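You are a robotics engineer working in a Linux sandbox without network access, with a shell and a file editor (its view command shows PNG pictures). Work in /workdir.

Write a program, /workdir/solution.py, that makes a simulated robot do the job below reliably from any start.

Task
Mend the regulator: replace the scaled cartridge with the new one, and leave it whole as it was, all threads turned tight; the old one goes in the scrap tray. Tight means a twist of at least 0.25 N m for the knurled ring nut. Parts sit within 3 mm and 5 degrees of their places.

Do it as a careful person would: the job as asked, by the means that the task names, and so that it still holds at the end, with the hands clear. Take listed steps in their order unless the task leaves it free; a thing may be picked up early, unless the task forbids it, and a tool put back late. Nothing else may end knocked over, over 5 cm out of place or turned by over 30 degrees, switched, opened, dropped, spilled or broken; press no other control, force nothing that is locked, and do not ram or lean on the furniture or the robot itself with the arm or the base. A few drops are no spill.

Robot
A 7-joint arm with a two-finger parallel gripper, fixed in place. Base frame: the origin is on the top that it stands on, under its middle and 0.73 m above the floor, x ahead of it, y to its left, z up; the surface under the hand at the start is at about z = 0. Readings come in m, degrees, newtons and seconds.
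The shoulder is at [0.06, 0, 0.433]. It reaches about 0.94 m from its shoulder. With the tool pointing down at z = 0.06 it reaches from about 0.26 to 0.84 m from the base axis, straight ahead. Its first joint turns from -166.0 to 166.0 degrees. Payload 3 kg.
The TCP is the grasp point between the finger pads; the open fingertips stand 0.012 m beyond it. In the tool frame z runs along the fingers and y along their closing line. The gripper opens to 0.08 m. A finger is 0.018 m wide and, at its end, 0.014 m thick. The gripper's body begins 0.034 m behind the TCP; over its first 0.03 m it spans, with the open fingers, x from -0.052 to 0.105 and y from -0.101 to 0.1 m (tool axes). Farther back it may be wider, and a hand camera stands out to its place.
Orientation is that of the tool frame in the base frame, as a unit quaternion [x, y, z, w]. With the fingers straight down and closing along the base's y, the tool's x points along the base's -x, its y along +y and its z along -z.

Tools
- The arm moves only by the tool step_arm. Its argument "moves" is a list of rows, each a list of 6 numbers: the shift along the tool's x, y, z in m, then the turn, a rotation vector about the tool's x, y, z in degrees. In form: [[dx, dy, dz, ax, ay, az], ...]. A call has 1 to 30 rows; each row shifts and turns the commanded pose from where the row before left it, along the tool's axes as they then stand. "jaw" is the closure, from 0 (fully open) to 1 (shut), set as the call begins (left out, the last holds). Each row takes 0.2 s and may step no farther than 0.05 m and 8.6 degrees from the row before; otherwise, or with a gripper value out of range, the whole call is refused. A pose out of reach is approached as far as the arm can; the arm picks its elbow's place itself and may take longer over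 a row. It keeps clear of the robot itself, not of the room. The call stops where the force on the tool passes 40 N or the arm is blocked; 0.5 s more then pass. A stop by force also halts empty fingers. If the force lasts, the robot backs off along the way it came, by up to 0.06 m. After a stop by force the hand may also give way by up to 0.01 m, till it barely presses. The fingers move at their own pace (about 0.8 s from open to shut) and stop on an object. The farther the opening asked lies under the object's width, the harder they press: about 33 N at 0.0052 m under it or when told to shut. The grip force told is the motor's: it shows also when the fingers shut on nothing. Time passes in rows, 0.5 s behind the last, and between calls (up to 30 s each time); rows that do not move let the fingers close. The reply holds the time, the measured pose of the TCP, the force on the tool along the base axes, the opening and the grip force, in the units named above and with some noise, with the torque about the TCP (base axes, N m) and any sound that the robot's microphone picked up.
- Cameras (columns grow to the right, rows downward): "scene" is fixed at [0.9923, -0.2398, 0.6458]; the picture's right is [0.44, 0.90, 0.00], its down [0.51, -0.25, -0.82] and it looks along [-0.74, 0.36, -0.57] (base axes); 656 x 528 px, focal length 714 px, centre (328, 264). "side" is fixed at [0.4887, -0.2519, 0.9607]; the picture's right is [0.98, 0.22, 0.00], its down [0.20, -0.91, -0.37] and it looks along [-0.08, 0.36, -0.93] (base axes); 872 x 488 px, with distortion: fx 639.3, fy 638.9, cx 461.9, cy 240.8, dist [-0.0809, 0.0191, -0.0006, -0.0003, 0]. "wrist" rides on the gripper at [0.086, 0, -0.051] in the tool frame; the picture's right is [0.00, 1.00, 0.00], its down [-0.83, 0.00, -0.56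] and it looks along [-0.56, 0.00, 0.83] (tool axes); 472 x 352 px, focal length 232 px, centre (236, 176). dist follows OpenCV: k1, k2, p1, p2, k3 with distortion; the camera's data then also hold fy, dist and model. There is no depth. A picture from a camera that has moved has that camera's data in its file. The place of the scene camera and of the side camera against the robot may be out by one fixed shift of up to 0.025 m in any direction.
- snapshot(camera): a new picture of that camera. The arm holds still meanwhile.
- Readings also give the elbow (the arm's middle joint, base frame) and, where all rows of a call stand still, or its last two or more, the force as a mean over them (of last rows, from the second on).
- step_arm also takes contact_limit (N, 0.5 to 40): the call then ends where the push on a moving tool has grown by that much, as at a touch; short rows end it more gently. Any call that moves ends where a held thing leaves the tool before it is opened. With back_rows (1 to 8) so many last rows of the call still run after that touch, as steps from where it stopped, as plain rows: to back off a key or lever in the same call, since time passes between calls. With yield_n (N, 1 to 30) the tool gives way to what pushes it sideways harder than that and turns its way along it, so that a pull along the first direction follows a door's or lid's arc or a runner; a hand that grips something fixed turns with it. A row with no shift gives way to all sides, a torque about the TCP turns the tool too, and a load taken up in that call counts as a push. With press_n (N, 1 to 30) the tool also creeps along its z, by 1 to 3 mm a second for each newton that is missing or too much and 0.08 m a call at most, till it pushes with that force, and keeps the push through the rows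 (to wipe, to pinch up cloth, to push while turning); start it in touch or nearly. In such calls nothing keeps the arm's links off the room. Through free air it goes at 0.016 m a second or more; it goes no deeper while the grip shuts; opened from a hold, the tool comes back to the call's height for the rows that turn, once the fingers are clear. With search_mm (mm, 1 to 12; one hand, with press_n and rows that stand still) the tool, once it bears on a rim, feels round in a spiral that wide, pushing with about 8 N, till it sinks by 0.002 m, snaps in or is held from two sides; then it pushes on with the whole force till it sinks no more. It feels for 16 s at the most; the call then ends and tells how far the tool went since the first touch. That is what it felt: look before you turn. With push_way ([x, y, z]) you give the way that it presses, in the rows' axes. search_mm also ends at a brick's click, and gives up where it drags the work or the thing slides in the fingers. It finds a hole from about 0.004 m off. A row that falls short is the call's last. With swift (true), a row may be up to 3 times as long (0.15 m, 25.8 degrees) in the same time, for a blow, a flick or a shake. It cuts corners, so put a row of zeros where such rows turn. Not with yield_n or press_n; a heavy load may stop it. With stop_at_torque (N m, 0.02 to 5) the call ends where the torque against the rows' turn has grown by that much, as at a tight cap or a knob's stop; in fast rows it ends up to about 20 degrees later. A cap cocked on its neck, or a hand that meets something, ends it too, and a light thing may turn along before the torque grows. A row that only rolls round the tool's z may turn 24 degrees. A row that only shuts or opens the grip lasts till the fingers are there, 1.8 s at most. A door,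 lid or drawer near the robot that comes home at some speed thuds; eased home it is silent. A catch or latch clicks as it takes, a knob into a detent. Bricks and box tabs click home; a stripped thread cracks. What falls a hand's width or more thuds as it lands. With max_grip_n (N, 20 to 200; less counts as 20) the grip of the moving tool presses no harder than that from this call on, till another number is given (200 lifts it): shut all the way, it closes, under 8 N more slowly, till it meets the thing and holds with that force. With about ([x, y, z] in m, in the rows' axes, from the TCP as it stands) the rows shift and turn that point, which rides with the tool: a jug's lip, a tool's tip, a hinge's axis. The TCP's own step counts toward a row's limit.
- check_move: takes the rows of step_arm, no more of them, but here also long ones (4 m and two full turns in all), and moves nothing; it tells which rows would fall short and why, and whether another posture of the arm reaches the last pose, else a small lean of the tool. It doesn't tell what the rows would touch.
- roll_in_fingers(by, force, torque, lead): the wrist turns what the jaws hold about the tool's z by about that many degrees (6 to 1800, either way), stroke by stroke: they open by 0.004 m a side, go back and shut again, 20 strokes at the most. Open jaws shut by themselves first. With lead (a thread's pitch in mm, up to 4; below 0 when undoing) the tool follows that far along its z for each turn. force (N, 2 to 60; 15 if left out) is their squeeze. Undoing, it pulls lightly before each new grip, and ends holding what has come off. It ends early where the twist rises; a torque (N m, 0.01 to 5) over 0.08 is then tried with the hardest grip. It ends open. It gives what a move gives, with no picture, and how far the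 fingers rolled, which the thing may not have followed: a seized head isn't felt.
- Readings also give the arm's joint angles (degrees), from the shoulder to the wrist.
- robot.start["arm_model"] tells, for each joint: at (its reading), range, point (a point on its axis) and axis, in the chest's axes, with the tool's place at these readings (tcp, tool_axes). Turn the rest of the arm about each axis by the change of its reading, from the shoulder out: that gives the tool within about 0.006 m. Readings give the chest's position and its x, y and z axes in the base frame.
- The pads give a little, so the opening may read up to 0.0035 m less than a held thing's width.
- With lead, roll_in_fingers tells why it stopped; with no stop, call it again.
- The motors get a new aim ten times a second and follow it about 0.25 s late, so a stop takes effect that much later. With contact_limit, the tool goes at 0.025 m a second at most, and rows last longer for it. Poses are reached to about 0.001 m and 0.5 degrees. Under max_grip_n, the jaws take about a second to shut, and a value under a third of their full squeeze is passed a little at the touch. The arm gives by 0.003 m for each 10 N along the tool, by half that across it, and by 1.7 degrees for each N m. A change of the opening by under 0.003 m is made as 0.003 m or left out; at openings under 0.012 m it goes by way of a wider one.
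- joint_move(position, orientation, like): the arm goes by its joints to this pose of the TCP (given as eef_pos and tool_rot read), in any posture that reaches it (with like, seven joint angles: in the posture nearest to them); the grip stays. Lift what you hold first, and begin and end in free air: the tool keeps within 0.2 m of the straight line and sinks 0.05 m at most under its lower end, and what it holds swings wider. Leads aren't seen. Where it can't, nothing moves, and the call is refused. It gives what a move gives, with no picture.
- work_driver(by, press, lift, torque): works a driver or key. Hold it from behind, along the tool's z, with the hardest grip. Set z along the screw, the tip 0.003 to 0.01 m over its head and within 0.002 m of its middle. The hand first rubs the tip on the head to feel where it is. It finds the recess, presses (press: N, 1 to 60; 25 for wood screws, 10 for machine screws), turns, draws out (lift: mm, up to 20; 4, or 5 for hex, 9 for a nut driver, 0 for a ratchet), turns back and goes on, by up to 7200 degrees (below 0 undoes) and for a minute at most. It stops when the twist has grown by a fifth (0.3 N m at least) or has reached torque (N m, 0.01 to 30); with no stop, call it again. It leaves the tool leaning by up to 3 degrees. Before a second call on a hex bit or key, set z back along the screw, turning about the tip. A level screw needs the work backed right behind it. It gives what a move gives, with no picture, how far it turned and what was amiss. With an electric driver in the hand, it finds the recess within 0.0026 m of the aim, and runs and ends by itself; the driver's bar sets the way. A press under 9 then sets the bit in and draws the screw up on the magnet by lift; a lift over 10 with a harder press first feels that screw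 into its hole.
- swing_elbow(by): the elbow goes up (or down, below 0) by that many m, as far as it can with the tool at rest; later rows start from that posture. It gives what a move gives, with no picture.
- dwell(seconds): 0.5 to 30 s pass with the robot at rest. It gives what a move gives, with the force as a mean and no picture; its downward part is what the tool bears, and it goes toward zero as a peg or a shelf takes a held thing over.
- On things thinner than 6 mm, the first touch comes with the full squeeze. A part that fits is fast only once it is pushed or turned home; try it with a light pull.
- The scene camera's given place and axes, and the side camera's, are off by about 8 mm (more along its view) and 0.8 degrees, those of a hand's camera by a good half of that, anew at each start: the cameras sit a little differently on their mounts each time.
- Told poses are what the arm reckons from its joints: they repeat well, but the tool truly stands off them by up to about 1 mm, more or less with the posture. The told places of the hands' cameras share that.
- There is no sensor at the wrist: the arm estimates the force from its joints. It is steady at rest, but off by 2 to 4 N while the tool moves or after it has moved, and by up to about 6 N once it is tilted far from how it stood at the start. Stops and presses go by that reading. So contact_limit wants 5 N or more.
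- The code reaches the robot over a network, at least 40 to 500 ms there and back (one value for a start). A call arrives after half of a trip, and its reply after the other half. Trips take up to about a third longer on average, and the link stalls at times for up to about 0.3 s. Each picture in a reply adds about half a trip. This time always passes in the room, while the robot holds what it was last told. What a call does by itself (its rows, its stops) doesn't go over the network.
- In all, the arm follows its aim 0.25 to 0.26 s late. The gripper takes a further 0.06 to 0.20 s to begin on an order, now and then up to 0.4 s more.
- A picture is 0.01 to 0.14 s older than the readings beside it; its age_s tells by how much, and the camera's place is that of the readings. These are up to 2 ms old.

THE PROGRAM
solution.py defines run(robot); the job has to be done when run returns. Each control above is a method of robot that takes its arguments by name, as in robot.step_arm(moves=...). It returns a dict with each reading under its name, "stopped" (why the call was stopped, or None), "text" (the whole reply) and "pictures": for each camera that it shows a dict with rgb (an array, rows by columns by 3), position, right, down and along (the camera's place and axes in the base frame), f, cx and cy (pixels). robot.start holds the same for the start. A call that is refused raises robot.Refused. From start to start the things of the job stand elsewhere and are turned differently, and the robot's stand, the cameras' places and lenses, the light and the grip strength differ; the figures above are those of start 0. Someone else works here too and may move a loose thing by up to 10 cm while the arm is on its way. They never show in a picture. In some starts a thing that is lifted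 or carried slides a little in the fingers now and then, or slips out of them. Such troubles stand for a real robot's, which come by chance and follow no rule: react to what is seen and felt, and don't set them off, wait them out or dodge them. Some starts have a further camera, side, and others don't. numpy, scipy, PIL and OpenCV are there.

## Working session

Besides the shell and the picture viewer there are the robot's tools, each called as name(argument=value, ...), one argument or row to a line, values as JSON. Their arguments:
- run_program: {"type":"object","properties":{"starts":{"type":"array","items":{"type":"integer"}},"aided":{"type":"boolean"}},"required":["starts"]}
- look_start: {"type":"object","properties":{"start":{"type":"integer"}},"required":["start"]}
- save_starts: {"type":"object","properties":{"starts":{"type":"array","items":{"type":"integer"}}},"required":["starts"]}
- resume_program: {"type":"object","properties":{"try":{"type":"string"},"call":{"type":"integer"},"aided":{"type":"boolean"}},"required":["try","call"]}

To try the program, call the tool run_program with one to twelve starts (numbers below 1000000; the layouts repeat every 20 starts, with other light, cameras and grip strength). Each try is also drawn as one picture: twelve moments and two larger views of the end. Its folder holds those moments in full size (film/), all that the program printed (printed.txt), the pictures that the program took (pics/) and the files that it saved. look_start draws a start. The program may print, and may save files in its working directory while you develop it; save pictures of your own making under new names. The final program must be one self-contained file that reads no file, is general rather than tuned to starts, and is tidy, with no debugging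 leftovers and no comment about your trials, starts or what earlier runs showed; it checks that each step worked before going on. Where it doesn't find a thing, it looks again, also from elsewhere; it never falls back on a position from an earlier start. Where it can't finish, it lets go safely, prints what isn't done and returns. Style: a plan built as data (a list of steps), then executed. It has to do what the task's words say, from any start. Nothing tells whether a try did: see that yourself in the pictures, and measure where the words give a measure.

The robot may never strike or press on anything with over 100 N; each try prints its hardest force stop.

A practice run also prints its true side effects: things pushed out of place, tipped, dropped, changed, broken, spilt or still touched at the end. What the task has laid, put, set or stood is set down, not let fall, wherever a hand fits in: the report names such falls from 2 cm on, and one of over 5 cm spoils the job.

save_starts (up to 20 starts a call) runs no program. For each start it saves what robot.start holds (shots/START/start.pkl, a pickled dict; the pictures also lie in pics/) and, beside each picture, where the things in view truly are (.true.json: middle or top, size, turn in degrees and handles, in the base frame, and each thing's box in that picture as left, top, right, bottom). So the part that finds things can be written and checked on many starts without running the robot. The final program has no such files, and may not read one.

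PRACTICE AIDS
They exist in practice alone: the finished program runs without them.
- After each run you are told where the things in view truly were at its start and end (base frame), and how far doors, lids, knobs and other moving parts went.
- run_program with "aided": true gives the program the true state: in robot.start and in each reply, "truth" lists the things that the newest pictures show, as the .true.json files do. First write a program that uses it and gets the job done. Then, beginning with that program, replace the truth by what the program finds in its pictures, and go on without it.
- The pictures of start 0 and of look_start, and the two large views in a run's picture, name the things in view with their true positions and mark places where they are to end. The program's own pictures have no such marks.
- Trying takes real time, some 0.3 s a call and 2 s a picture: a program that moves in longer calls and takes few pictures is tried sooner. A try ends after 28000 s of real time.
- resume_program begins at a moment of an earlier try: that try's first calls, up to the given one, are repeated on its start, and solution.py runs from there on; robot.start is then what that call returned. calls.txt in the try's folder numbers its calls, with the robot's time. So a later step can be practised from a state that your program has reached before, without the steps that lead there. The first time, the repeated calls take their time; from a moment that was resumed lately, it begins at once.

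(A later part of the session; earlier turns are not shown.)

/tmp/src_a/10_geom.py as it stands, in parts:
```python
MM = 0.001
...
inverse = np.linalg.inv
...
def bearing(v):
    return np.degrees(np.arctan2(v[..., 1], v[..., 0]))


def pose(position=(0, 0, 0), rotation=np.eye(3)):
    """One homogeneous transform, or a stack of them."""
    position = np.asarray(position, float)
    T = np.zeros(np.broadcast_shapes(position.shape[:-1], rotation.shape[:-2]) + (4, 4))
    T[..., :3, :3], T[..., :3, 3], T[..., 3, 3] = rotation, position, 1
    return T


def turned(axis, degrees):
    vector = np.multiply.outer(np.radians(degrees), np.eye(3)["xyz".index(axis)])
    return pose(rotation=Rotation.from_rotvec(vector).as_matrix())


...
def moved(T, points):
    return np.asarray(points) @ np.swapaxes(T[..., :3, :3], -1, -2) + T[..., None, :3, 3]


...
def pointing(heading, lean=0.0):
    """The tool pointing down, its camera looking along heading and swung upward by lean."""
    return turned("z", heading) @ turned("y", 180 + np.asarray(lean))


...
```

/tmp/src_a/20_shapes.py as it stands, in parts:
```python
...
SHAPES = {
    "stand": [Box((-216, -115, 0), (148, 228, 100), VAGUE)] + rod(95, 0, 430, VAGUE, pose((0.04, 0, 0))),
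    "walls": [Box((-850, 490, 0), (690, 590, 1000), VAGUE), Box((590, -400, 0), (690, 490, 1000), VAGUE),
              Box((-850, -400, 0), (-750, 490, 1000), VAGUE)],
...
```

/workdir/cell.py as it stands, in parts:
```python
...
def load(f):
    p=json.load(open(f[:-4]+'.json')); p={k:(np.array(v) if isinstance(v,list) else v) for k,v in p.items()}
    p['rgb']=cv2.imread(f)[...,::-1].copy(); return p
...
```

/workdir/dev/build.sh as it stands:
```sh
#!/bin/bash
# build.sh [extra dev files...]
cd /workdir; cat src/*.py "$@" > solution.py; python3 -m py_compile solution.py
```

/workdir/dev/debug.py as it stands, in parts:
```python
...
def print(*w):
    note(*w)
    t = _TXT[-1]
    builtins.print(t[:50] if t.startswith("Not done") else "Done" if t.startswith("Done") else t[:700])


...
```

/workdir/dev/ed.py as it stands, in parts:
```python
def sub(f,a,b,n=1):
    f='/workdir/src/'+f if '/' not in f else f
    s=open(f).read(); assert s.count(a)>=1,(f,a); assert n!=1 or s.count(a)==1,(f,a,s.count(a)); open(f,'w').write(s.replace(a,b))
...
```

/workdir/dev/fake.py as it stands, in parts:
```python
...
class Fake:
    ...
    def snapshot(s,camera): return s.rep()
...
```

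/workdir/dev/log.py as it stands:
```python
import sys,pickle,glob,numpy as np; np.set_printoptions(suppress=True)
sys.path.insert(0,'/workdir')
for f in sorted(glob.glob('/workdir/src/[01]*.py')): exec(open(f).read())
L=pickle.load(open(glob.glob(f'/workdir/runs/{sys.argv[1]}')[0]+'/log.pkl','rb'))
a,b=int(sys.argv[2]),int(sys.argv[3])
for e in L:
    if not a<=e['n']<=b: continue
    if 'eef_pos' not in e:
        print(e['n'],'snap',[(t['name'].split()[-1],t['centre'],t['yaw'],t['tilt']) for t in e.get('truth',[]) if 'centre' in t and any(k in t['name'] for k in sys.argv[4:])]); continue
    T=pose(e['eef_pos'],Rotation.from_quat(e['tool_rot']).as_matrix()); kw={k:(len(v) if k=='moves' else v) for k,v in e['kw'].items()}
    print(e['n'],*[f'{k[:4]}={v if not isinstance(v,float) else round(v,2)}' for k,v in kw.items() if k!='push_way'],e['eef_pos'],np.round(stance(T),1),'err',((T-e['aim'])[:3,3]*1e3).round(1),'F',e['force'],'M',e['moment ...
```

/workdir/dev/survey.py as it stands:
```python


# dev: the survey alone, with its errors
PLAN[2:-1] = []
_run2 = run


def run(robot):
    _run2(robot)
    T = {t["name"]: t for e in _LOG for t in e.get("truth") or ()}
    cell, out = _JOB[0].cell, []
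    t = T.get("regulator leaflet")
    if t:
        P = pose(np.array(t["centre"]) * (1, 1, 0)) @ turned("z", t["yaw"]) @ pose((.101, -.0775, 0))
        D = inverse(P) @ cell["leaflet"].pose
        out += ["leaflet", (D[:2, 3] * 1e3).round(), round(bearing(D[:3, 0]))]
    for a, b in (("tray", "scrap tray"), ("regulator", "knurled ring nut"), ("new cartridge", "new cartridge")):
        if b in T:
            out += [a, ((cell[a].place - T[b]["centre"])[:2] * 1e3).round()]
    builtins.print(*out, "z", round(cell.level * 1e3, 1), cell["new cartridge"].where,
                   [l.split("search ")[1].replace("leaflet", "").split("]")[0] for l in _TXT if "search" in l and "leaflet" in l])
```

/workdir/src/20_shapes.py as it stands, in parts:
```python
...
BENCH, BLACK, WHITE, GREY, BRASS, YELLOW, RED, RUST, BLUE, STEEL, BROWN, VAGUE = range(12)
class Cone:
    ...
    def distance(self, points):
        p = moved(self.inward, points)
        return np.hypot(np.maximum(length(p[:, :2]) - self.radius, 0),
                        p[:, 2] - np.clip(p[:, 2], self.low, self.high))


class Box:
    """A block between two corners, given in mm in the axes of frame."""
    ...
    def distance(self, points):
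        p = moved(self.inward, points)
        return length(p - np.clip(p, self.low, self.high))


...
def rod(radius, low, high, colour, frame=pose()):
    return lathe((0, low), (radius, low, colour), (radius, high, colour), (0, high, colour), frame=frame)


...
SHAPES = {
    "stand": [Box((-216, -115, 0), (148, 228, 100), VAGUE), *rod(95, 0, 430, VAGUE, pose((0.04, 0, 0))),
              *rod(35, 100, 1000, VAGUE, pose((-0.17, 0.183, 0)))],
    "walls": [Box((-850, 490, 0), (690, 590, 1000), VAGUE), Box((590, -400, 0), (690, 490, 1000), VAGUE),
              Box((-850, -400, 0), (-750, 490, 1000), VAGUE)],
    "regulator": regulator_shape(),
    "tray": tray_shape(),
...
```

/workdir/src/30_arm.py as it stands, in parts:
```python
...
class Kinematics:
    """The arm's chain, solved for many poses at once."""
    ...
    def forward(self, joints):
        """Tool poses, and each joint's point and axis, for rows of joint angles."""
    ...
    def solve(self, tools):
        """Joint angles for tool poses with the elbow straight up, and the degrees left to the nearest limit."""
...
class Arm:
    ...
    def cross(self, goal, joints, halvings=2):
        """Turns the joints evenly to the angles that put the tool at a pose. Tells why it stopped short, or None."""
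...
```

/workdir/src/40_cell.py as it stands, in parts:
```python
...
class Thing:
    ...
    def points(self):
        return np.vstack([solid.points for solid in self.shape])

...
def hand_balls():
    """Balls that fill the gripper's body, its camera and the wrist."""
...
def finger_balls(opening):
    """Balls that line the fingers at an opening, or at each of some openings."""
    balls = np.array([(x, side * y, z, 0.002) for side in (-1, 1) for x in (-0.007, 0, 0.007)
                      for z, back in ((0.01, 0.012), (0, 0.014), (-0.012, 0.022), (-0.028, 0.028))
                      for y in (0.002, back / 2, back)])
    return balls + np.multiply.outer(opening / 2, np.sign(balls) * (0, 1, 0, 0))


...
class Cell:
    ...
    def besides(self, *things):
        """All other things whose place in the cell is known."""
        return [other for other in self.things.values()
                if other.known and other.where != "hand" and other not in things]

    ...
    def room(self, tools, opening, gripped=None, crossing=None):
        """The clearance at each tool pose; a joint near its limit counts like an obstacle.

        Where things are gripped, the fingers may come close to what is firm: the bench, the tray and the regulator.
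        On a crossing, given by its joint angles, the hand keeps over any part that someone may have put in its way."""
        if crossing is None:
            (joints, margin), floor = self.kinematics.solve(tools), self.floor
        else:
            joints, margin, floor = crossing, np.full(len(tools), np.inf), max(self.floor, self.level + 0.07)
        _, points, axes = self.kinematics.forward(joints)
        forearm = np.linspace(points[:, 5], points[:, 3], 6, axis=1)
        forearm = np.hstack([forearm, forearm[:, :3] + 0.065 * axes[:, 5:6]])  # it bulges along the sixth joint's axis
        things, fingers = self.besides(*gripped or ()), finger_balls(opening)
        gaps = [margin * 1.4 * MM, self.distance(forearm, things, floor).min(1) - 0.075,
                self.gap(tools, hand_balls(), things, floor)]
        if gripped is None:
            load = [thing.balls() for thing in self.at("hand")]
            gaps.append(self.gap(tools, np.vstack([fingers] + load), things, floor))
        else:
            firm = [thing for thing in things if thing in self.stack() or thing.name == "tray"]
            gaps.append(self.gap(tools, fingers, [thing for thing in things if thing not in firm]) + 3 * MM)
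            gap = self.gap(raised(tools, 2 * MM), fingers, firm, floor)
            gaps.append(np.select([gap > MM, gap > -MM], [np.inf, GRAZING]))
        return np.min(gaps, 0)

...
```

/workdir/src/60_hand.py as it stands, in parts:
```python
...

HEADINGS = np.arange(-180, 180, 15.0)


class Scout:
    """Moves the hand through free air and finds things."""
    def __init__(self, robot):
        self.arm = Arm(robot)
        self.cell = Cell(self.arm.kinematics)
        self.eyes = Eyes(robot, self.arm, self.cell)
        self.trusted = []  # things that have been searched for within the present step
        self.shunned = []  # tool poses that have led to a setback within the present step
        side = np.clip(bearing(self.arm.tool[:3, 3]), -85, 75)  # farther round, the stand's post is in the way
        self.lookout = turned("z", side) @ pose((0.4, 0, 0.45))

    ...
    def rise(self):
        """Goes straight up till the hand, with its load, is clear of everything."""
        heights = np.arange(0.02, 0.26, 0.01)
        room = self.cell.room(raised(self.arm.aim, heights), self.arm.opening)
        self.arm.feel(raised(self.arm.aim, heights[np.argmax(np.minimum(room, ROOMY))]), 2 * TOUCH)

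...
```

View /workdir/runs/071_start558/film.png

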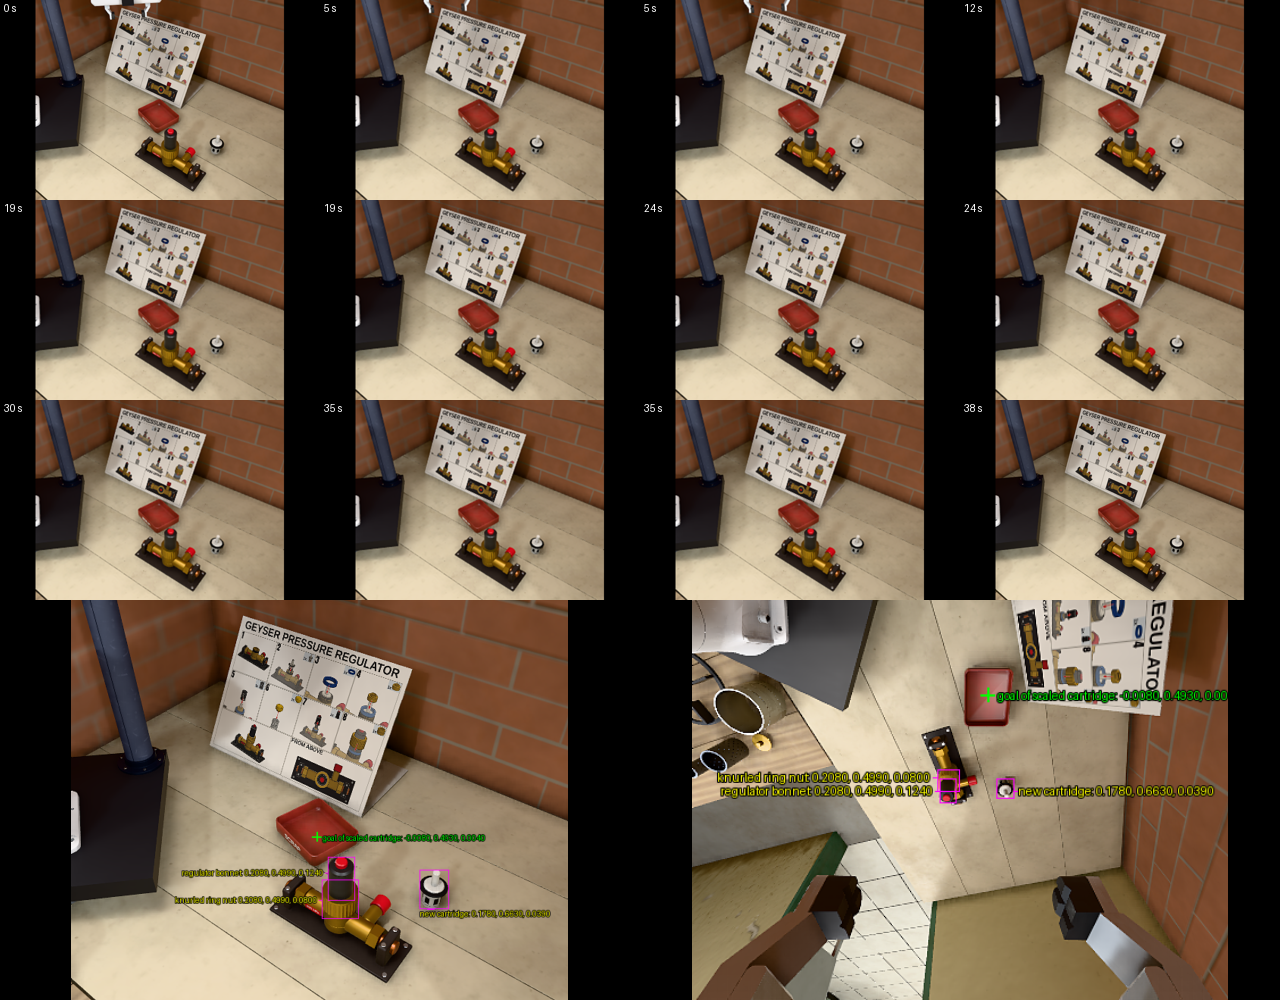

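```bash
cd /workdir && python3 dev/log.py '071_start558' 1 10 | cut -c1-200 | sed 's/posi=.*orie=[^]]*\]//' ; python3 dev/log.py '071_start526' 1 10 | sed 's/posi=.*orie=[^]]*\]//' | cut -c1-200; python3 - <<'E'
import pickle
for s in ('558','526'):
  L=pickle.load(open(f'/workdir/runs/071_start{s}/log.pkl','rb'))
  for e in L[:10]:
    if 'eef_pos' in e: print(s,e['n'],e['eef_pos'],e['joint angles'],e['elbow'],[l for l in e['text'].split('\n') if 'leant' in l])
E
```

```text
1 snap []
2 move=1 jaw=0.0 [-0.0465, 0.4099, 0.4072] [-0.1 -0. ] err [0.2 0.  0. ] F [0.0, 0.0, -0.1] M 0.05 0.08 
3 move=7 cont=16 [-0.0463, 0.4098, 0.4276] [ 0. -0.] err [ 0.4 -0.1  0.4] F [1.4, -0.6, -0.2] M -0.03 0.08 
4 snap []
5 move=1 jaw=0.0 [-0.0463, 0.4098, 0.4274] [ 0. -0.] err [ 0.4 -0.1  0.2] F [1.5, -0.3, -0.4] M -0.03 0.08 
6 move=30 cont=16 [-0.0461, 0.4099, 0.5746] [-0.1 -0.1] err [ 0.6 -0.   0.3] F [1.4, -1.4, -1.0] M -0.06 0.08 
7 move=23 cont=16 [-0.0477, 0.4096, 0.6275] [-0.1 -0.2] err [ -1.   -0.3 -49.7] F [0.6, 0.3, 0.4] M 0.01 0.08 stopped in row 13: the arm was blocked; the comman
8 snap []
9 posi=[0.1035276180410083, 0.38637033051562736, 0.45] like=[78.04341854106706, -23.339807610011608, 0.0, 138.8515541749905, 12.420621619347619, 74.01123685131644, 48.6059684926297] orie=[-0.214587943
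10 move=1 jaw=0.0 [-0.0469, 0.4088, 0.6228] [ 1.4 -0.2] err [0.  0.  0.1] F [1.5, 0.1, -0.1] M 0.18 0.08 
1 snap []
2 move=1 jaw=0.0 [-0.0581, 0.4816, 0.4227] [ 0. -0.] err [0. 0. 0.] F [0.0, 0.0, 0.0] M 0.0 0.0799 
3 move=30 cont=16 [-0.0578, 0.4821, 0.5731] [ 0. -0.] err [0.3 0.5 0.4] F [-1.4, -0.4, -0.8] M -0.15 0.0799 
4 move=22 cont=16 [-0.0585, 0.481, 0.5788] [0.1 0. ] err [ -0.4  -0.6 -93.9] F [-1.9, -0.3, -0.8] M 0.0 0.0799 stopped in row 4: the arm was blocked (hand on som
5 snap []
6 move=1 jaw=0.0 [-0.0584, 0.4809, 0.5787] [0.1 0. ] err [ 0.1 -0.1 -0.1] F [-2.0, -0.3, -0.8] M 0.01 0.0799 
7 move=30 cont=16 [-0.0586, 0.4805, 0.5779] [-0.  -0.2] err [  -0.1   -0.5 -150.9] F [-1.4, -0.6, -0.1] M 0.02 0.0799 stopped in row 2: the arm was blocked (hand on som
8 snap []
9  [0.1039, 0.3864, 0.4496] [25.2 14.9] err [ 162.5  -94.1 -128.3] F [-1.3, 0.0, 0.1] M -0.19 0.0799 
10 snap []
558 2 [-0.0465, 0.4099, 0.4072] [69.1, -23.9, 33.8, 143.0, 15.3, 58.2, 92.4] [-0.0059, -0.0449, 0.75] []
558 3 [-0.0463, 0.4098, 0.4276] [69.1, -25.4, 33.0, 141.1, 15.4, 61.6, 92.1] [-0.0078, -0.0521, 0.748] []
558 5 [-0.0463, 0.4098, 0.4274] [69.1, -25.4, 33.0, 141.1, 15.4, 61.6, 92.1] [-0.0078, -0.0521, 0.748] []
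558 6 [-0.0461, 0.4099, 0.5746] [69.1, -28.5, 27.9, 122.4, 12.9, 83.6, 92.6] [-0.0072, -0.0668, 0.745] []
558 7 [-0.0477, 0.4096, 0.6275] [129.7, -25.0, -19.0, 113.7, -8.1, 90.2, 112.5] [0.1211, -0.0308, 0.752] ['the wrist leant on something, up to 14 N']
558 9 [-0.0469, 0.4088, 0.6227] [129.4, -25.2, -18.9, 114.5, -8.0, 89.8, 110.8] [0.121, -0.0321, 0.752] ['the wrist leant on something, up to 28 N']
558 10 [-0.0469, 0.4088, 0.6228] [129.4, -25.2, -18.9, 114.5, -8.0, 89.8, 110.8] [0.121, -0.0321, 0.752] []
526 2 [-0.0581, 0.4816, 0.4227] [51.8, -12.8, 49.8, 129.0, 11.3, 59.9, 95.1] [-0.0012, 0.0252, 0.7531] []
526 3 [-0.0578, 0.4821, 0.5731] [51.4, -17.6, 45.2, 110.5, 12.5, 82.4, 93.5] [-0.0111, 0.005, 0.7519] []
526 4 [-0.0585, 0.481, 0.5788] [64.8, -14.4, 34.3, 109.6, 8.2, 82.9, 97.0] [0.013, 0.009, 0.7559] ['the wrist leant on something, up to 38 N']
526 6 [-0.0584, 0.4809, 0.5787] [64.8, -14.4, 34.3, 109.6, 8.2, 82.9, 97.0] [0.013, 0.008, 0.756] []
526 7 [-0.0586, 0.4805, 0.5779] [133.0, -12.9, -25.8, 109.6, -5.6, 82.9, 108.5] [0.0849, 0.0262, 0.7581] ['the wrist leant on something, up to 28 N']
526 9 [0.1039, 0.3864, 0.4496] [75.7, -23.4, 2.1, 138.9, 13.1, 74.1, 47.7] [0.045, -0.047, 0.7561] []
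```

```bash
cd /workdir && cat > dev/up.py <<'E'


def run(robot):
    s = Scout(robot)
    for h in (0, 50, 100, -50):
        T = turned("z", bearing(s.arm.tool[:3, 3]) * 0 + 45) @ pose((0.45, 0, 0.42)) @ pointing(h + 130, 100)
        T = pose((0.30, 0.30, 0.42)) @ pointing(h + 225, 110)
        j, m = s.arm.kinematics.solve(T[None])
        print(h, j.round(), m.round())
        try:
            r = robot.joint_move(position=T[:3, 3].tolist(), orientation=Rotation.from_matrix(T[:3, :3]).as_quat().tolist())
            robot.snapshot(camera="wrist")
        except robot.Refused as e:
            print(e)
E
python3 - <<'E'
import glob,json
from PIL import Image
import numpy as np
# scene pictures whose camera looks most level
c=[]
for f in glob.glob('/workdir/shots/*/pics/000_scene.json')+glob.glob('/workdir/runs/06*/pics/000_scene.json'):
    d=json.load(open(f)); a=np.array(d['along']); top=a-np.array(d['down'])*d['cy']/d['f']
    c.append((top[2]/np.linalg.norm(top),d['position'][2],f))
c.sort(reverse=True); print([(round(a,2),b,f[9:-21]) for a,b,f in c[:6]])
im=Image.new('RGB',(1312,1056))
for i,(_,_,f) in enumerate(c[:4]): im.paste(Image.open(f[:-4]+'png').convert('RGB'),((i%2)*656,(i//2)*528))
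im.save('/workdir/v/high.png')
E
```

```text
[(np.float64(0.11), 0.6104, 'shots/51'), (np.float64(0.01), 0.7686, 'shots/50'), (np.float64(-0.16), 0.6245, 'runs/067_start30'), (np.float64(-0.18), 1.2327, 'runs/068_start33'), (np.float64(-0.19), 0.6209, 'shots/53'), (np.float64(-0.19), 0.6719, 'shots/1')]
```

View /workdir/v/high.png

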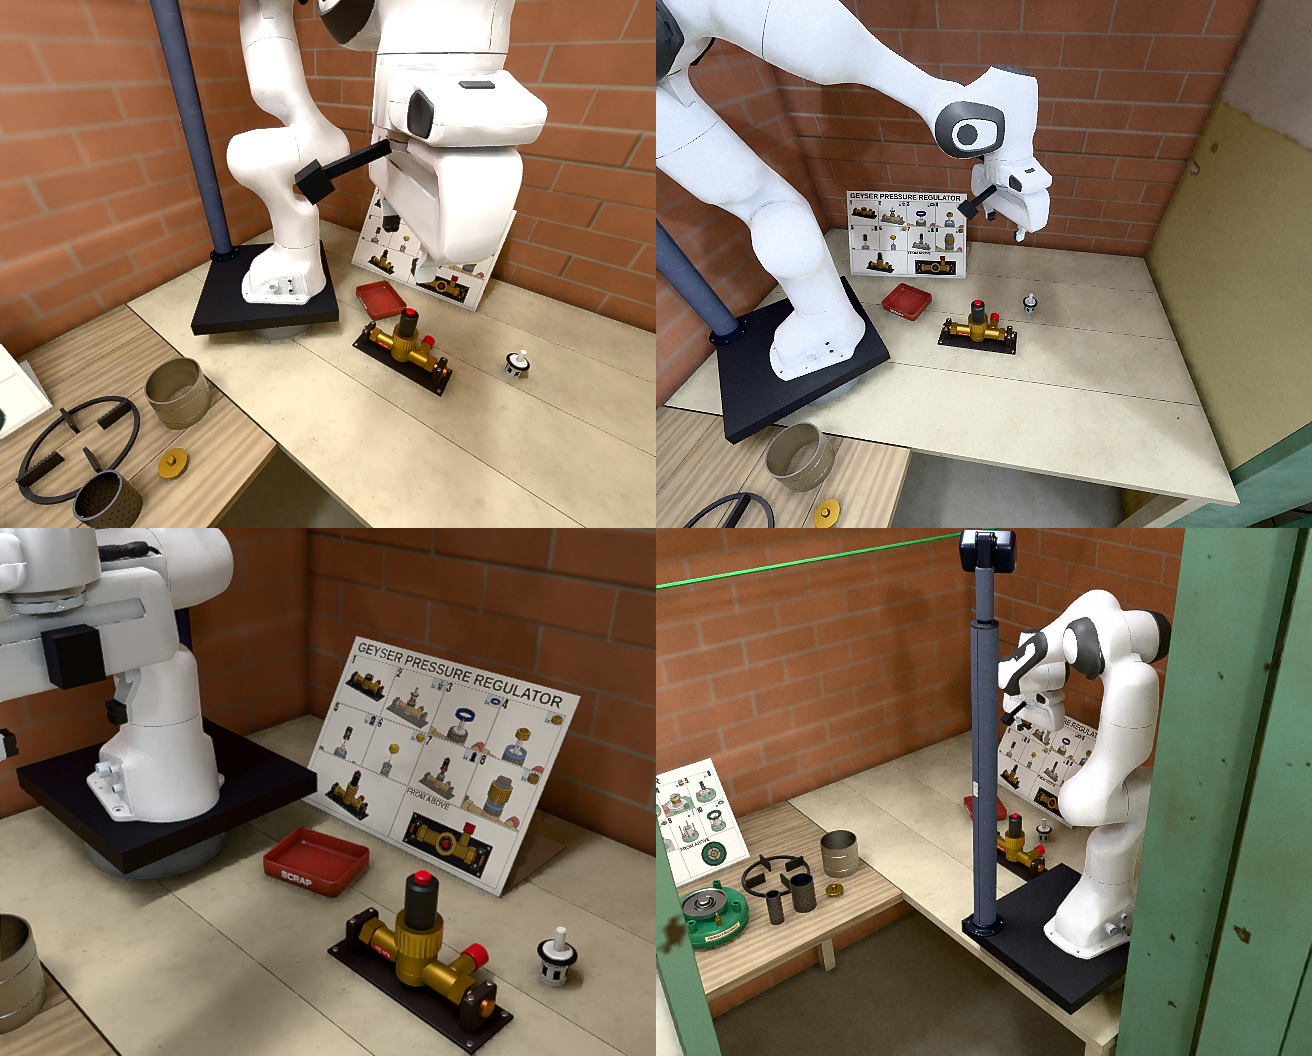

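```bash
cd /workdir && cat > dev/up.py <<'E'


def run(robot):
    s = Scout(robot)
    for p, h, l in (((0.35, 0.35, 0.42), 90, 60), ((0.33, 0.40, 0.45), 120, 100), ((0.36, 0.30, 0.45), 100, 110), ((0.45, 0.35, 0.45), 45, 120)):
        T = pose(p) @ pointing(h, l)
        j, m = s.arm.kinematics.solve(T[None])
        print(h, j.round(), m.round())
        try:
            r = robot.joint_move(position=T[:3, 3].tolist(), orientation=Rotation.from_matrix(T[:3, :3]).as_quat().tolist(), like=j[0].tolist())
            robot.snapshot(camera="wrist")
        except robot.Refused as e:
            print(e)
E
dev/build.sh dev/up.py
```

```text
(no output)
```

run_program(
  starts=[578],
  aided=true,
)

```text
start 578: the program ran to its end; ended at 9 s after 7 calls; force stops 0; side effects: none; picture: runs/072_start578/film.png
truly, at the start (base frame, m): new cartridge middle [0.178, 0.663, 0.039], turned -140.0 degrees; regulator bonnet middle [0.208, 0.499, 0.124], turned 45.0 degrees; knurled ring nut middle [0.208, 0.499, 0.08], turned 45.0 degrees; scrap top [-0.008, 0.493, 0.004], turned 28.0 degrees
truly, at the end (base frame, m): new cartridge middle [0.178, 0.663, 0.039], turned -140.0 degrees; regulator bonnet middle [0.208, 0.499, 0.124], turned 45.0 degrees; knurled ring nut middle [0.208, 0.499, 0.08], turned 45.0 degrees; scrap top [-0.008, 0.493, 0.004], turned 28.0 degrees
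90 [[ 63.  18.   0. 102. -26. 115. -26.]] [64.]
120 [[ 79.  29.   0. 102. -61. 132. -42.]] [47.]
100 [[ 67.  29.   0. 108. -56. 142. -37.]] [37.]
45 [[ 50.  71.   0.  50. -96. 184. -99.]] [-5.]
it found no way there; nothing moved
```

```bash
cd /workdir && ls runs/072_start578/pics && python3 - <<'E'
import glob,cv2,numpy as np
fs=sorted(glob.glob('/workdir/runs/072_start578/pics/*_wrist.png'))[-3:]
cv2.imwrite('/workdir/v/up.png',np.hstack([cv2.imread(f) for f in fs])); print(fs)
E
```

```text
000_scene.json
000_scene.png
000_side.json
000_side.png
000_wrist.json
000_wrist.png
002_wrist.json
002_wrist.png
005_wrist.json
005_wrist.png
007_wrist.json
007_wrist.png
['/workdir/runs/072_start578/pics/002_wrist.png', '/workdir/runs/072_start578/pics/005_wrist.png', '/workdir/runs/072_start578/pics/007_wrist.png']
```

View /workdir/v/up.png

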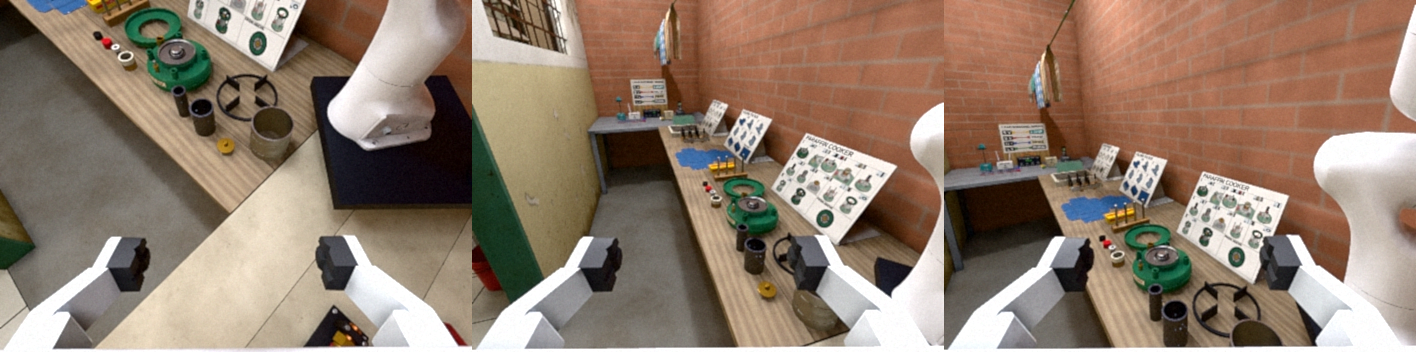

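```bash
cd /workdir && python3 - <<'E'
import glob,json,re,cv2,numpy as np
def frame(d):
    n=int(d.split('start')[1][:3])%20
    t=json.load(open(f'shots/{n}/pics/000_scene.true.json')); t=t if isinstance(t,list) else t.get('things',t)
    r=[x for x in t if 'nut' in x['name']][0]; a=np.radians(r['yaw'])
    return np.array([[np.cos(a),-np.sin(a),0],[np.sin(a),np.cos(a),0],[0,0,1]]),np.array(r['centre'])*(1,1,0)
def plane(f,pts):
    c=json.load(open(f[:-3]+'json')); R,o=frame(f)
    rays=[R.T@((u-c['cx'])/c['f']*np.array(c['right'])+(v-c['cy'])/c['f']*np.array(c['down'])+np.array(c['along'])) for u,v in pts]
    n=np.cross(*rays); n/=np.linalg.norm(n); p=R.T@(np.array(c['position'])-o)
    return n,p
A=[f for f in glob.glob('runs/068_start33*/pics/000_scene.png') if abs(json.load(open(f[:-3]+'json'))['position'][2]-1.2327)<1e-3][0]
n1,p1=plane(A,[(0,58),(304,7)]); n2,p2=plane('runs/072_start578/pics/007_wrist.png',[(131,0),(106,45)])
d=np.cross(n1,n2); d/=np.linalg.norm(d); print(A,n1,p1,n2,p2,'dir',d)
for y in (-.5,0,.2,.49):
    print(np.linalg.solve(np.array([n1,n2,[0,1,0]]),[n1@p1,n2@p2,y]).round(3))
for f,p in (('runs/071_start558/x',[-0.047,0.41,0.62]),('runs/071_start526/x',[-0.058,0.481,0.578])):
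    R,o=frame(f); print(R.T@(np.array(p)-o))
E
```

```text
runs/068_start339/pics/000_scene.png [ 0.23733652 -0.00358868 -0.97142087] [ 1.219  -1.1967  1.2327] [0.85309112 0.00435277 0.5217438 ] [ 0.01117229 -0.18483771  0.5137    ] dir [ 0.00247336 -0.9999877   0.0042985 ]
[-0.212 -0.5    0.881]
[-0.213  0.     0.878]
[-0.213  0.2    0.878]
[-0.214  0.49   0.876]
[-0.24324473  0.11737973  0.62      ]
[-0.20081833  0.22627417  0.578     ]
```

```bash
cd /workdir && sed -n 1,60p src/20_shapes.py; grep -l "leant" runs/*/printed.txt | tr '\n' ' '; cat > dev/line.py <<'E'
import sys,glob,pickle,json
for f in sorted(glob.glob('/workdir/src/[0-4]*.py')): exec(open(f).read())
for d in sorted(glob.glob(sys.argv[1])):
    n=int(d.split('start')[1])%20
    st=pickle.load(open(f'shots/{n}/start.pkl','rb')); k=Kinematics(st)
    t=json.load(open(f'shots/{n}/pics/000_scene.true.json')); t=t if isinstance(t,list) else t.get('things',t)
    r=[x for x in t if 'nut' in x['name']][0]; R=pose(np.array(r['centre'])*(1,1,0))@turned('z',r['yaw'])
    L=[e for e in pickle.load(open(d+'/log.pkl','rb')) if 'joint angles' in e]
    J=np.array([e['joint angles'] for e in L]); J=np.linspace(J[:-1],J[1:],8,axis=1).reshape(-1,7)
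    T,p,a=k.forward(J)
    corner=p[:,4]-0.384*a[:,4]*np.sign((a[:,4]*(p[:,4]-p[:,3])).sum(1))[:,None]
    P=moved(inverse(R),np.linspace(corner,p[:,4],12,axis=1))
    g=np.hypot(P[...,0]+.213,P[...,2]-.878).min(1)
    i=g.argmin()
    print(d[5:],'base x',inverse(R)[0,3].round(2),'axis-line',g.min().round(3),L[i//8]['step'],'max tcp z',T[:,2,3].max().round(2))
E
python3 dev/line.py 'runs/06[68]_start*'
```

```text
# ---------------------------------------------------------------- shapes

BENCH, BLACK, WHITE, GREY, BRASS, YELLOW, RED, RUST, BLUE, STEEL, BROWN, VAGUE = range(12)


class Cone:
    """The surface that the line from (r0, z0) to (r1, z1) sweeps round the z axis of frame."""

    def __init__(self, start, end, colour, frame):
        self.start, self.step = np.array(start), np.subtract(end, start)
        self.colour, self.inward, self.facing = colour, inverse(frame), round(bearing(self.step)) % 360
        self.radius = max(start[0], end[0])
        self.low, self.high = sorted((start[1], end[1]))
        self.points = moved(frame, np.vstack([CIRCLE * r + z * UP for r, z in (start, end)]))

    def hit(self, origin, rays):
        o, d = moved(self.inward, origin[None])[0], rays @ self.inward[:3, :3].T
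        b, a = unit(self.step) * (-1, 1)
        w0, w1 = a * self.start[0] + b * (self.start[1] - o[2]), -b * d[:, 2]
        A, B, C = d[:, 0] ** 2 + d[:, 1] ** 2, d[:, :2] @ o[:2], o[:2] @ o[:2]
        square = a * a * (B * B - A * C) + A * w0 * w0 - 2 * B * w0 * w1 + C * w1 * w1
        root = a * np.sqrt(np.maximum(square, 0)) * np.array([[-1], [1]])
        t = (w0 * w1 - a * a * B + root) / (a * a * A - w1 * w1 + 1e-15)
        r = np.sqrt(np.maximum(A * t * t + 2 * B * t + C, 0)) - self.start[0]
        z = o[2] + t * d[:, 2] - self.start[1]
        along = (r * self.step[0] + z * self.step[1]) / (self.step @ self.step)
        on = (square >= 0) & (t > 0) & (along >= 0) & (along <= 1) & (np.abs(a * r + b * z) < 1e-5)
        return np.where(on, t, np.inf).min(0)

    def distance(self, points):
        p = moved(self.inward, points)
        return np.hypot(np.maximum(length(p[:, :2]) - self.radius, 0),
                        p[:, 2] - np.clip(p[:, 2], self.low, self.high))


class Box:
    """A block between two corners, given in mm in the axes of frame."""

    def __init__(self, corner, opposite, colour, frame=pose()):
        self.low, self.high = np.sort([corner, opposite], 0) * MM
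        self.colour, self.inward, self.facing = colour, inverse(frame), 0
        self.points = moved(frame, grid(*zip(self.low, self.high)))

    def hit(self, origin, rays):
        o, d = moved(self.inward, origin[None])[0], rays @ self.inward[:3, :3].T + 1e-12
        one, other = (self.low - o) / d, (self.high - o) / d
        near, far = np.minimum(one, other).max(1), np.maximum(one, other).min(1)
        return np.where((near < far) & (near > 0), near, np.inf)

    def distance(self, points):
        p = moved(self.inward, points)
        return length(p - np.clip(p, self.low, self.high))


def lathe(*profile, frame=pose()):
    """Cones through the points (r, z, colour up to this point) of a profile in mm."""
    return [Cone(np.multiply(a[:2], MM), np.multiply(b[:2], MM), b[2], frame)
            for a, b in zip(profile, profile[1:])]


runs/032_start122/printed.txt runs/071_start526/printed.txt runs/071_start558/printed.txt 066_start236 base x 0.25 axis-line 0.246 ('move', 'old cartridge', 'tray') max tcp z 0.45
066_start237 base x 0.25 axis-line 0.238 ('move', 'slip ring', 'regulator') max tcp z 0.45
066_start238 base x -0.5 axis-line 0.116 ('move', 'bonnet', 'regulator') max tcp z 0.45
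066_start239 base x 0.4 axis-line 0.314 ('unscrew',) max tcp z 0.45
066_start240 base x -0.5 axis-line 0.106 ('move', 'old cartridge', 'tray') max tcp z 0.45
066_start241 base x -0.45 axis-line 0.101 ('move', 'bonnet', 'bench') max tcp z 0.45
066_start247 base x -0.5 axis-line 0.109 ('move', 'bonnet', 'bench') max tcp z 0.45
066_start255 base x -0.35 axis-line 0.063 ('survey',) max tcp z 0.45
066_start256 base x 0.25 axis-line 0.235 ('find_regulator',) max tcp z 0.45
066_start257 base x 0.25 axis-line 0.238 ('move', 'slip ring', 'regulator') max tcp z 0.45
066_start265 base x 0.25 axis-line 0.239 ('move', 'slip ring', 'bench') max tcp z 0.45
066_start268 base x -0.4 axis-line 0.082 ('confirm', 'old cartridge', 'tray') max tcp z 0.45
068_start245 base x 0.25 axis-line 0.239 ('move', 'slip ring', 'bench') max tcp z 0.45
068_start325 base x 0.25 axis-line 0.243 ('move', 'spring seat', 'regulator') max tcp z 0.45
068_start328 base x -0.4 axis-line 0.085 ('survey',) max tcp z 0.45
068_start331 base x -0.5 axis-line 0.109 ('move', 'bonnet', 'bench') max tcp z 0.45
068_start332 base x -0.45 axis-line 0.107 ('confirm', 'old cartridge', 'tray') max tcp z 0.45
068_start333 base x -0.5 axis-line 0.109 ('move', 'bonnet', 'regulator') max tcp z 0.45
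068_start334 base x 0.4 axis-line 0.349 ('unscrew',) max tcp z 0.45
068_start335 base x -0.35 axis-line 0.066 ('confirm', 'old cartridge', 'tray') max tcp z 0.45
068_start336 base x 0.25 axis-line 0.244 ('move', 'slip ring', 'regulator') max tcp z 0.45
068_start337 base x 0.25 axis-line 0.238 ('move', 'slip ring', 'regulator') max tcp z 0.45
068_start338 base x -0.5 axis-line 0.143 ('find_regulator',) max tcp z 0.57
068_start339 base x 0.4 axis-line 0.349 ('unscrew',) max tcp z 0.45
```

```bash
cd /workdir && cat > dev/line2.py <<'E'
import sys,glob,pickle,json
for f in sorted(glob.glob('/workdir/src/[0-4]*.py')): exec(open(f).read())
def gap(k,R,J):
    T,p,a=k.forward(J)
    corner=p[:,4]-0.384*a[:,4]*np.sign((a[:,4]*(p[:,4]-p[:,3])).sum(1))[:,None]
    P=moved(inverse(R),np.linspace(corner,p[:,4],30,axis=1))
    g=np.hypot(P[...,0]+.213,P[...,2]-.878)
    return g.min(1),g.argmin(1)
for n in range(20):
    st=pickle.load(open(f'shots/{n}/start.pkl','rb')); k=Kinematics(st)
    t=json.load(open(f'shots/{n}/pics/000_scene.true.json')); t=t if isinstance(t,list) else t.get('things',t)
    r=[x for x in t if 'nut' in x['name']][0]; R=pose(np.array(r['centre'])*(1,1,0))@turned('z',r['yaw'])
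    if inverse(R)[0,3]>0: continue
    out=[]
    for rr,z in ((.4,.45),(.4,.42),(.45,.42),(.45,.40),(.5,.4)):
        b=np.clip(bearing(R[:3,3])+np.arange(-55,56,10),-85,75)
        T=np.concatenate([turned('z',x)@pose((rr,0,z))@pointing(np.array([0,50,-50,100,-100,180]),np.array([15,15,15,0,0,0])) for x in b])
        out.append(gap(k,R,k.solve(T)[0])[0].min().round(3))
    S=np.array([pickle.load(open(d+'/start.pkl','rb'))['joint angles'] for d in glob.glob('shots/*') if int(d[6:])%20==n])
    print(n,inverse(R)[0,3].round(2),'lookouts',*out,'starts',gap(k,R,S)[0].round(3))
    if n==15:
        for d in glob.glob('runs/06[1-8]_start?[13579]5'):
            L=[e for e in pickle.load(open(d+'/log.pkl','rb')) if 'joint angles' in e]
            g,i=gap(k,R,np.array([e['joint angles'] for e in L]))
            print('  ',d,[(L[j]['step'][0],g[j].round(3).item(),i[j].item(),L[j]['eef_pos'][2]) for j in np.argsort(g)[:5]], 'work',min([x for x,e in zip(g,L) if e['eef_pos'][2]<.22]+[9]).__round__(3))
E
python3 dev/line2.py
```

```text
0 -0.5 lookouts 0.156 0.168 0.141 0.145 0.119 starts [0.133 0.158]
1 -0.45 lookouts 0.131 0.139 0.114 0.116 0.094 starts [0.174 0.169 0.15  0.126]
2 -0.5 lookouts 0.155 0.168 0.14 0.145 0.119 starts [0.183 0.128]
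3 -0.45 lookouts 0.136 0.145 0.116 0.118 0.093 starts [0.159 0.132]
4 -0.4 lookouts 0.107 0.111 0.087 0.087 0.067 starts [0.105 0.11  0.155]
6 -0.5 lookouts 0.152 0.164 0.139 0.143 0.121 starts [0.162 0.145 0.228 0.213]
7 -0.5 lookouts 0.155 0.168 0.14 0.145 0.119 starts [0.165 0.191]
8 -0.4 lookouts 0.108 0.112 0.088 0.087 0.068 starts [0.149 0.108 0.165]
9 -0.5 lookouts 0.156 0.168 0.141 0.145 0.12 starts [0.153 0.238]
10 -0.5 lookouts 0.152 0.164 0.139 0.143 0.121 starts [0.168 0.156 0.178 0.243]
11 -0.5 lookouts 0.156 0.168 0.141 0.145 0.12 starts [0.192 0.186]
12 -0.45 lookouts 0.132 0.141 0.119 0.121 0.104 starts [0.167 0.114 0.167 0.142 0.192]
13 -0.5 lookouts 0.156 0.168 0.141 0.145 0.119 starts [0.123 0.189]
15 -0.35 lookouts 0.083 0.083 0.061 0.058 0.052 starts [0.108 0.08  0.062]
   runs/068_start335 [('survey', 0.072, 1, 0.379), ('survey', 0.073, 0, 0.3369), ('move', 0.084, 0, 0.2451), ('move', 0.085, 0, 0.246), ('move', 0.085, 0, 0.2461)] work 0.099
   runs/061_start235 [('survey', 0.075, 1, 0.3867), ('survey', 0.08, 0, 0.2524), ('move', 0.085, 0, 0.2451), ('move', 0.085, 0, 0.2454), ('move', 0.085, 0, 0.2455)] work 0.099
   runs/066_start255 [('survey', 0.076, 1, 0.3826), ('move', 0.085, 0, 0.2456), ('move', 0.085, 0, 0.2461), ('move', 0.085, 0, 0.2454), ('move', 0.097, 0, 0.2048)] work 0.097
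18 -0.5 lookouts 0.152 0.165 0.139 0.143 0.121 starts [0.21  0.159 0.255 0.226 0.125]
```

```bash
cd /workdir && python3 - <<'E'
import sys; sys.path.insert(0,'dev')
from ed import sub
sub('src/20_shapes.py','''    "stand": [Box((-216, -115, 0), (148, 228, 100), VAGUE), *rod(95, 0, 430, VAGUE, pose((0.04, 0, 0))),
              *rod(35, 100, 1000, VAGUE, pose((-0.17, 0.183, 0)))],
''','''    "stand": [Box((-216, -115, 0), (148, 228, 100), VAGUE)] + rod(95, 0, 430, VAGUE, pose((0.04, 0, 0))),
''')
sub('src/20_shapes.py','''              Box((-850, -400, 0), (-750, 490, 1000), VAGUE)],
''','''              Box((-850, -400, 0), (-750, 490, 1000), VAGUE),
              Box((-215, -1000, 876), (-211, 490, 880), VAGUE)],  # the last is a washing line
''')
sub('src/40_cell.py','''        things, fingers = self.besides(*gripped or ()), finger_balls(opening)
        gaps = [margin * 1.4 * MM, self.distance(forearm, things, floor).min(1) - 0.075,
                self.gap(tools, hand_balls(), things, floor)]
''','''        ridge = points[:, 4:5] - np.linspace(0.1, 0.384, 8)[:, None] * axes[:, 4:5]  # and over the elbow
        things, fingers = self.besides(*gripped or ()), finger_balls(opening)
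        gaps = [margin * 1.4 * MM, self.distance(forearm, things, floor).min(1) - 0.075,
                self.distance(ridge, things).min(1) - 0.048, self.gap(tools, hand_balls(), things, floor)]
''')
sub('src/60_hand.py','''HEADINGS = np.arange(-180, 180, 15.0)
''','''HEADINGS = np.arange(-180, 180, 15.0)
ALOFT = 0.45  # at this height the hand is over all that stands on the bench, and the wrist under the washing line
''')
sub('src/60_hand.py','pose((0.4, 0, 0.45))','pose((0.4, 0, ALOFT))')
sub('src/60_hand.py','''        heights = np.arange(0.02, 0.26, 0.01)
''','''        heights = np.minimum(np.arange(0.02, 0.26, 0.01), max(ALOFT - self.arm.aim[2, 3], 0))
''')
E
dev/build.sh dev/debug.py dev/survey.py; awk 'length>120' src/*.py | wc -l
```

```text
0
```

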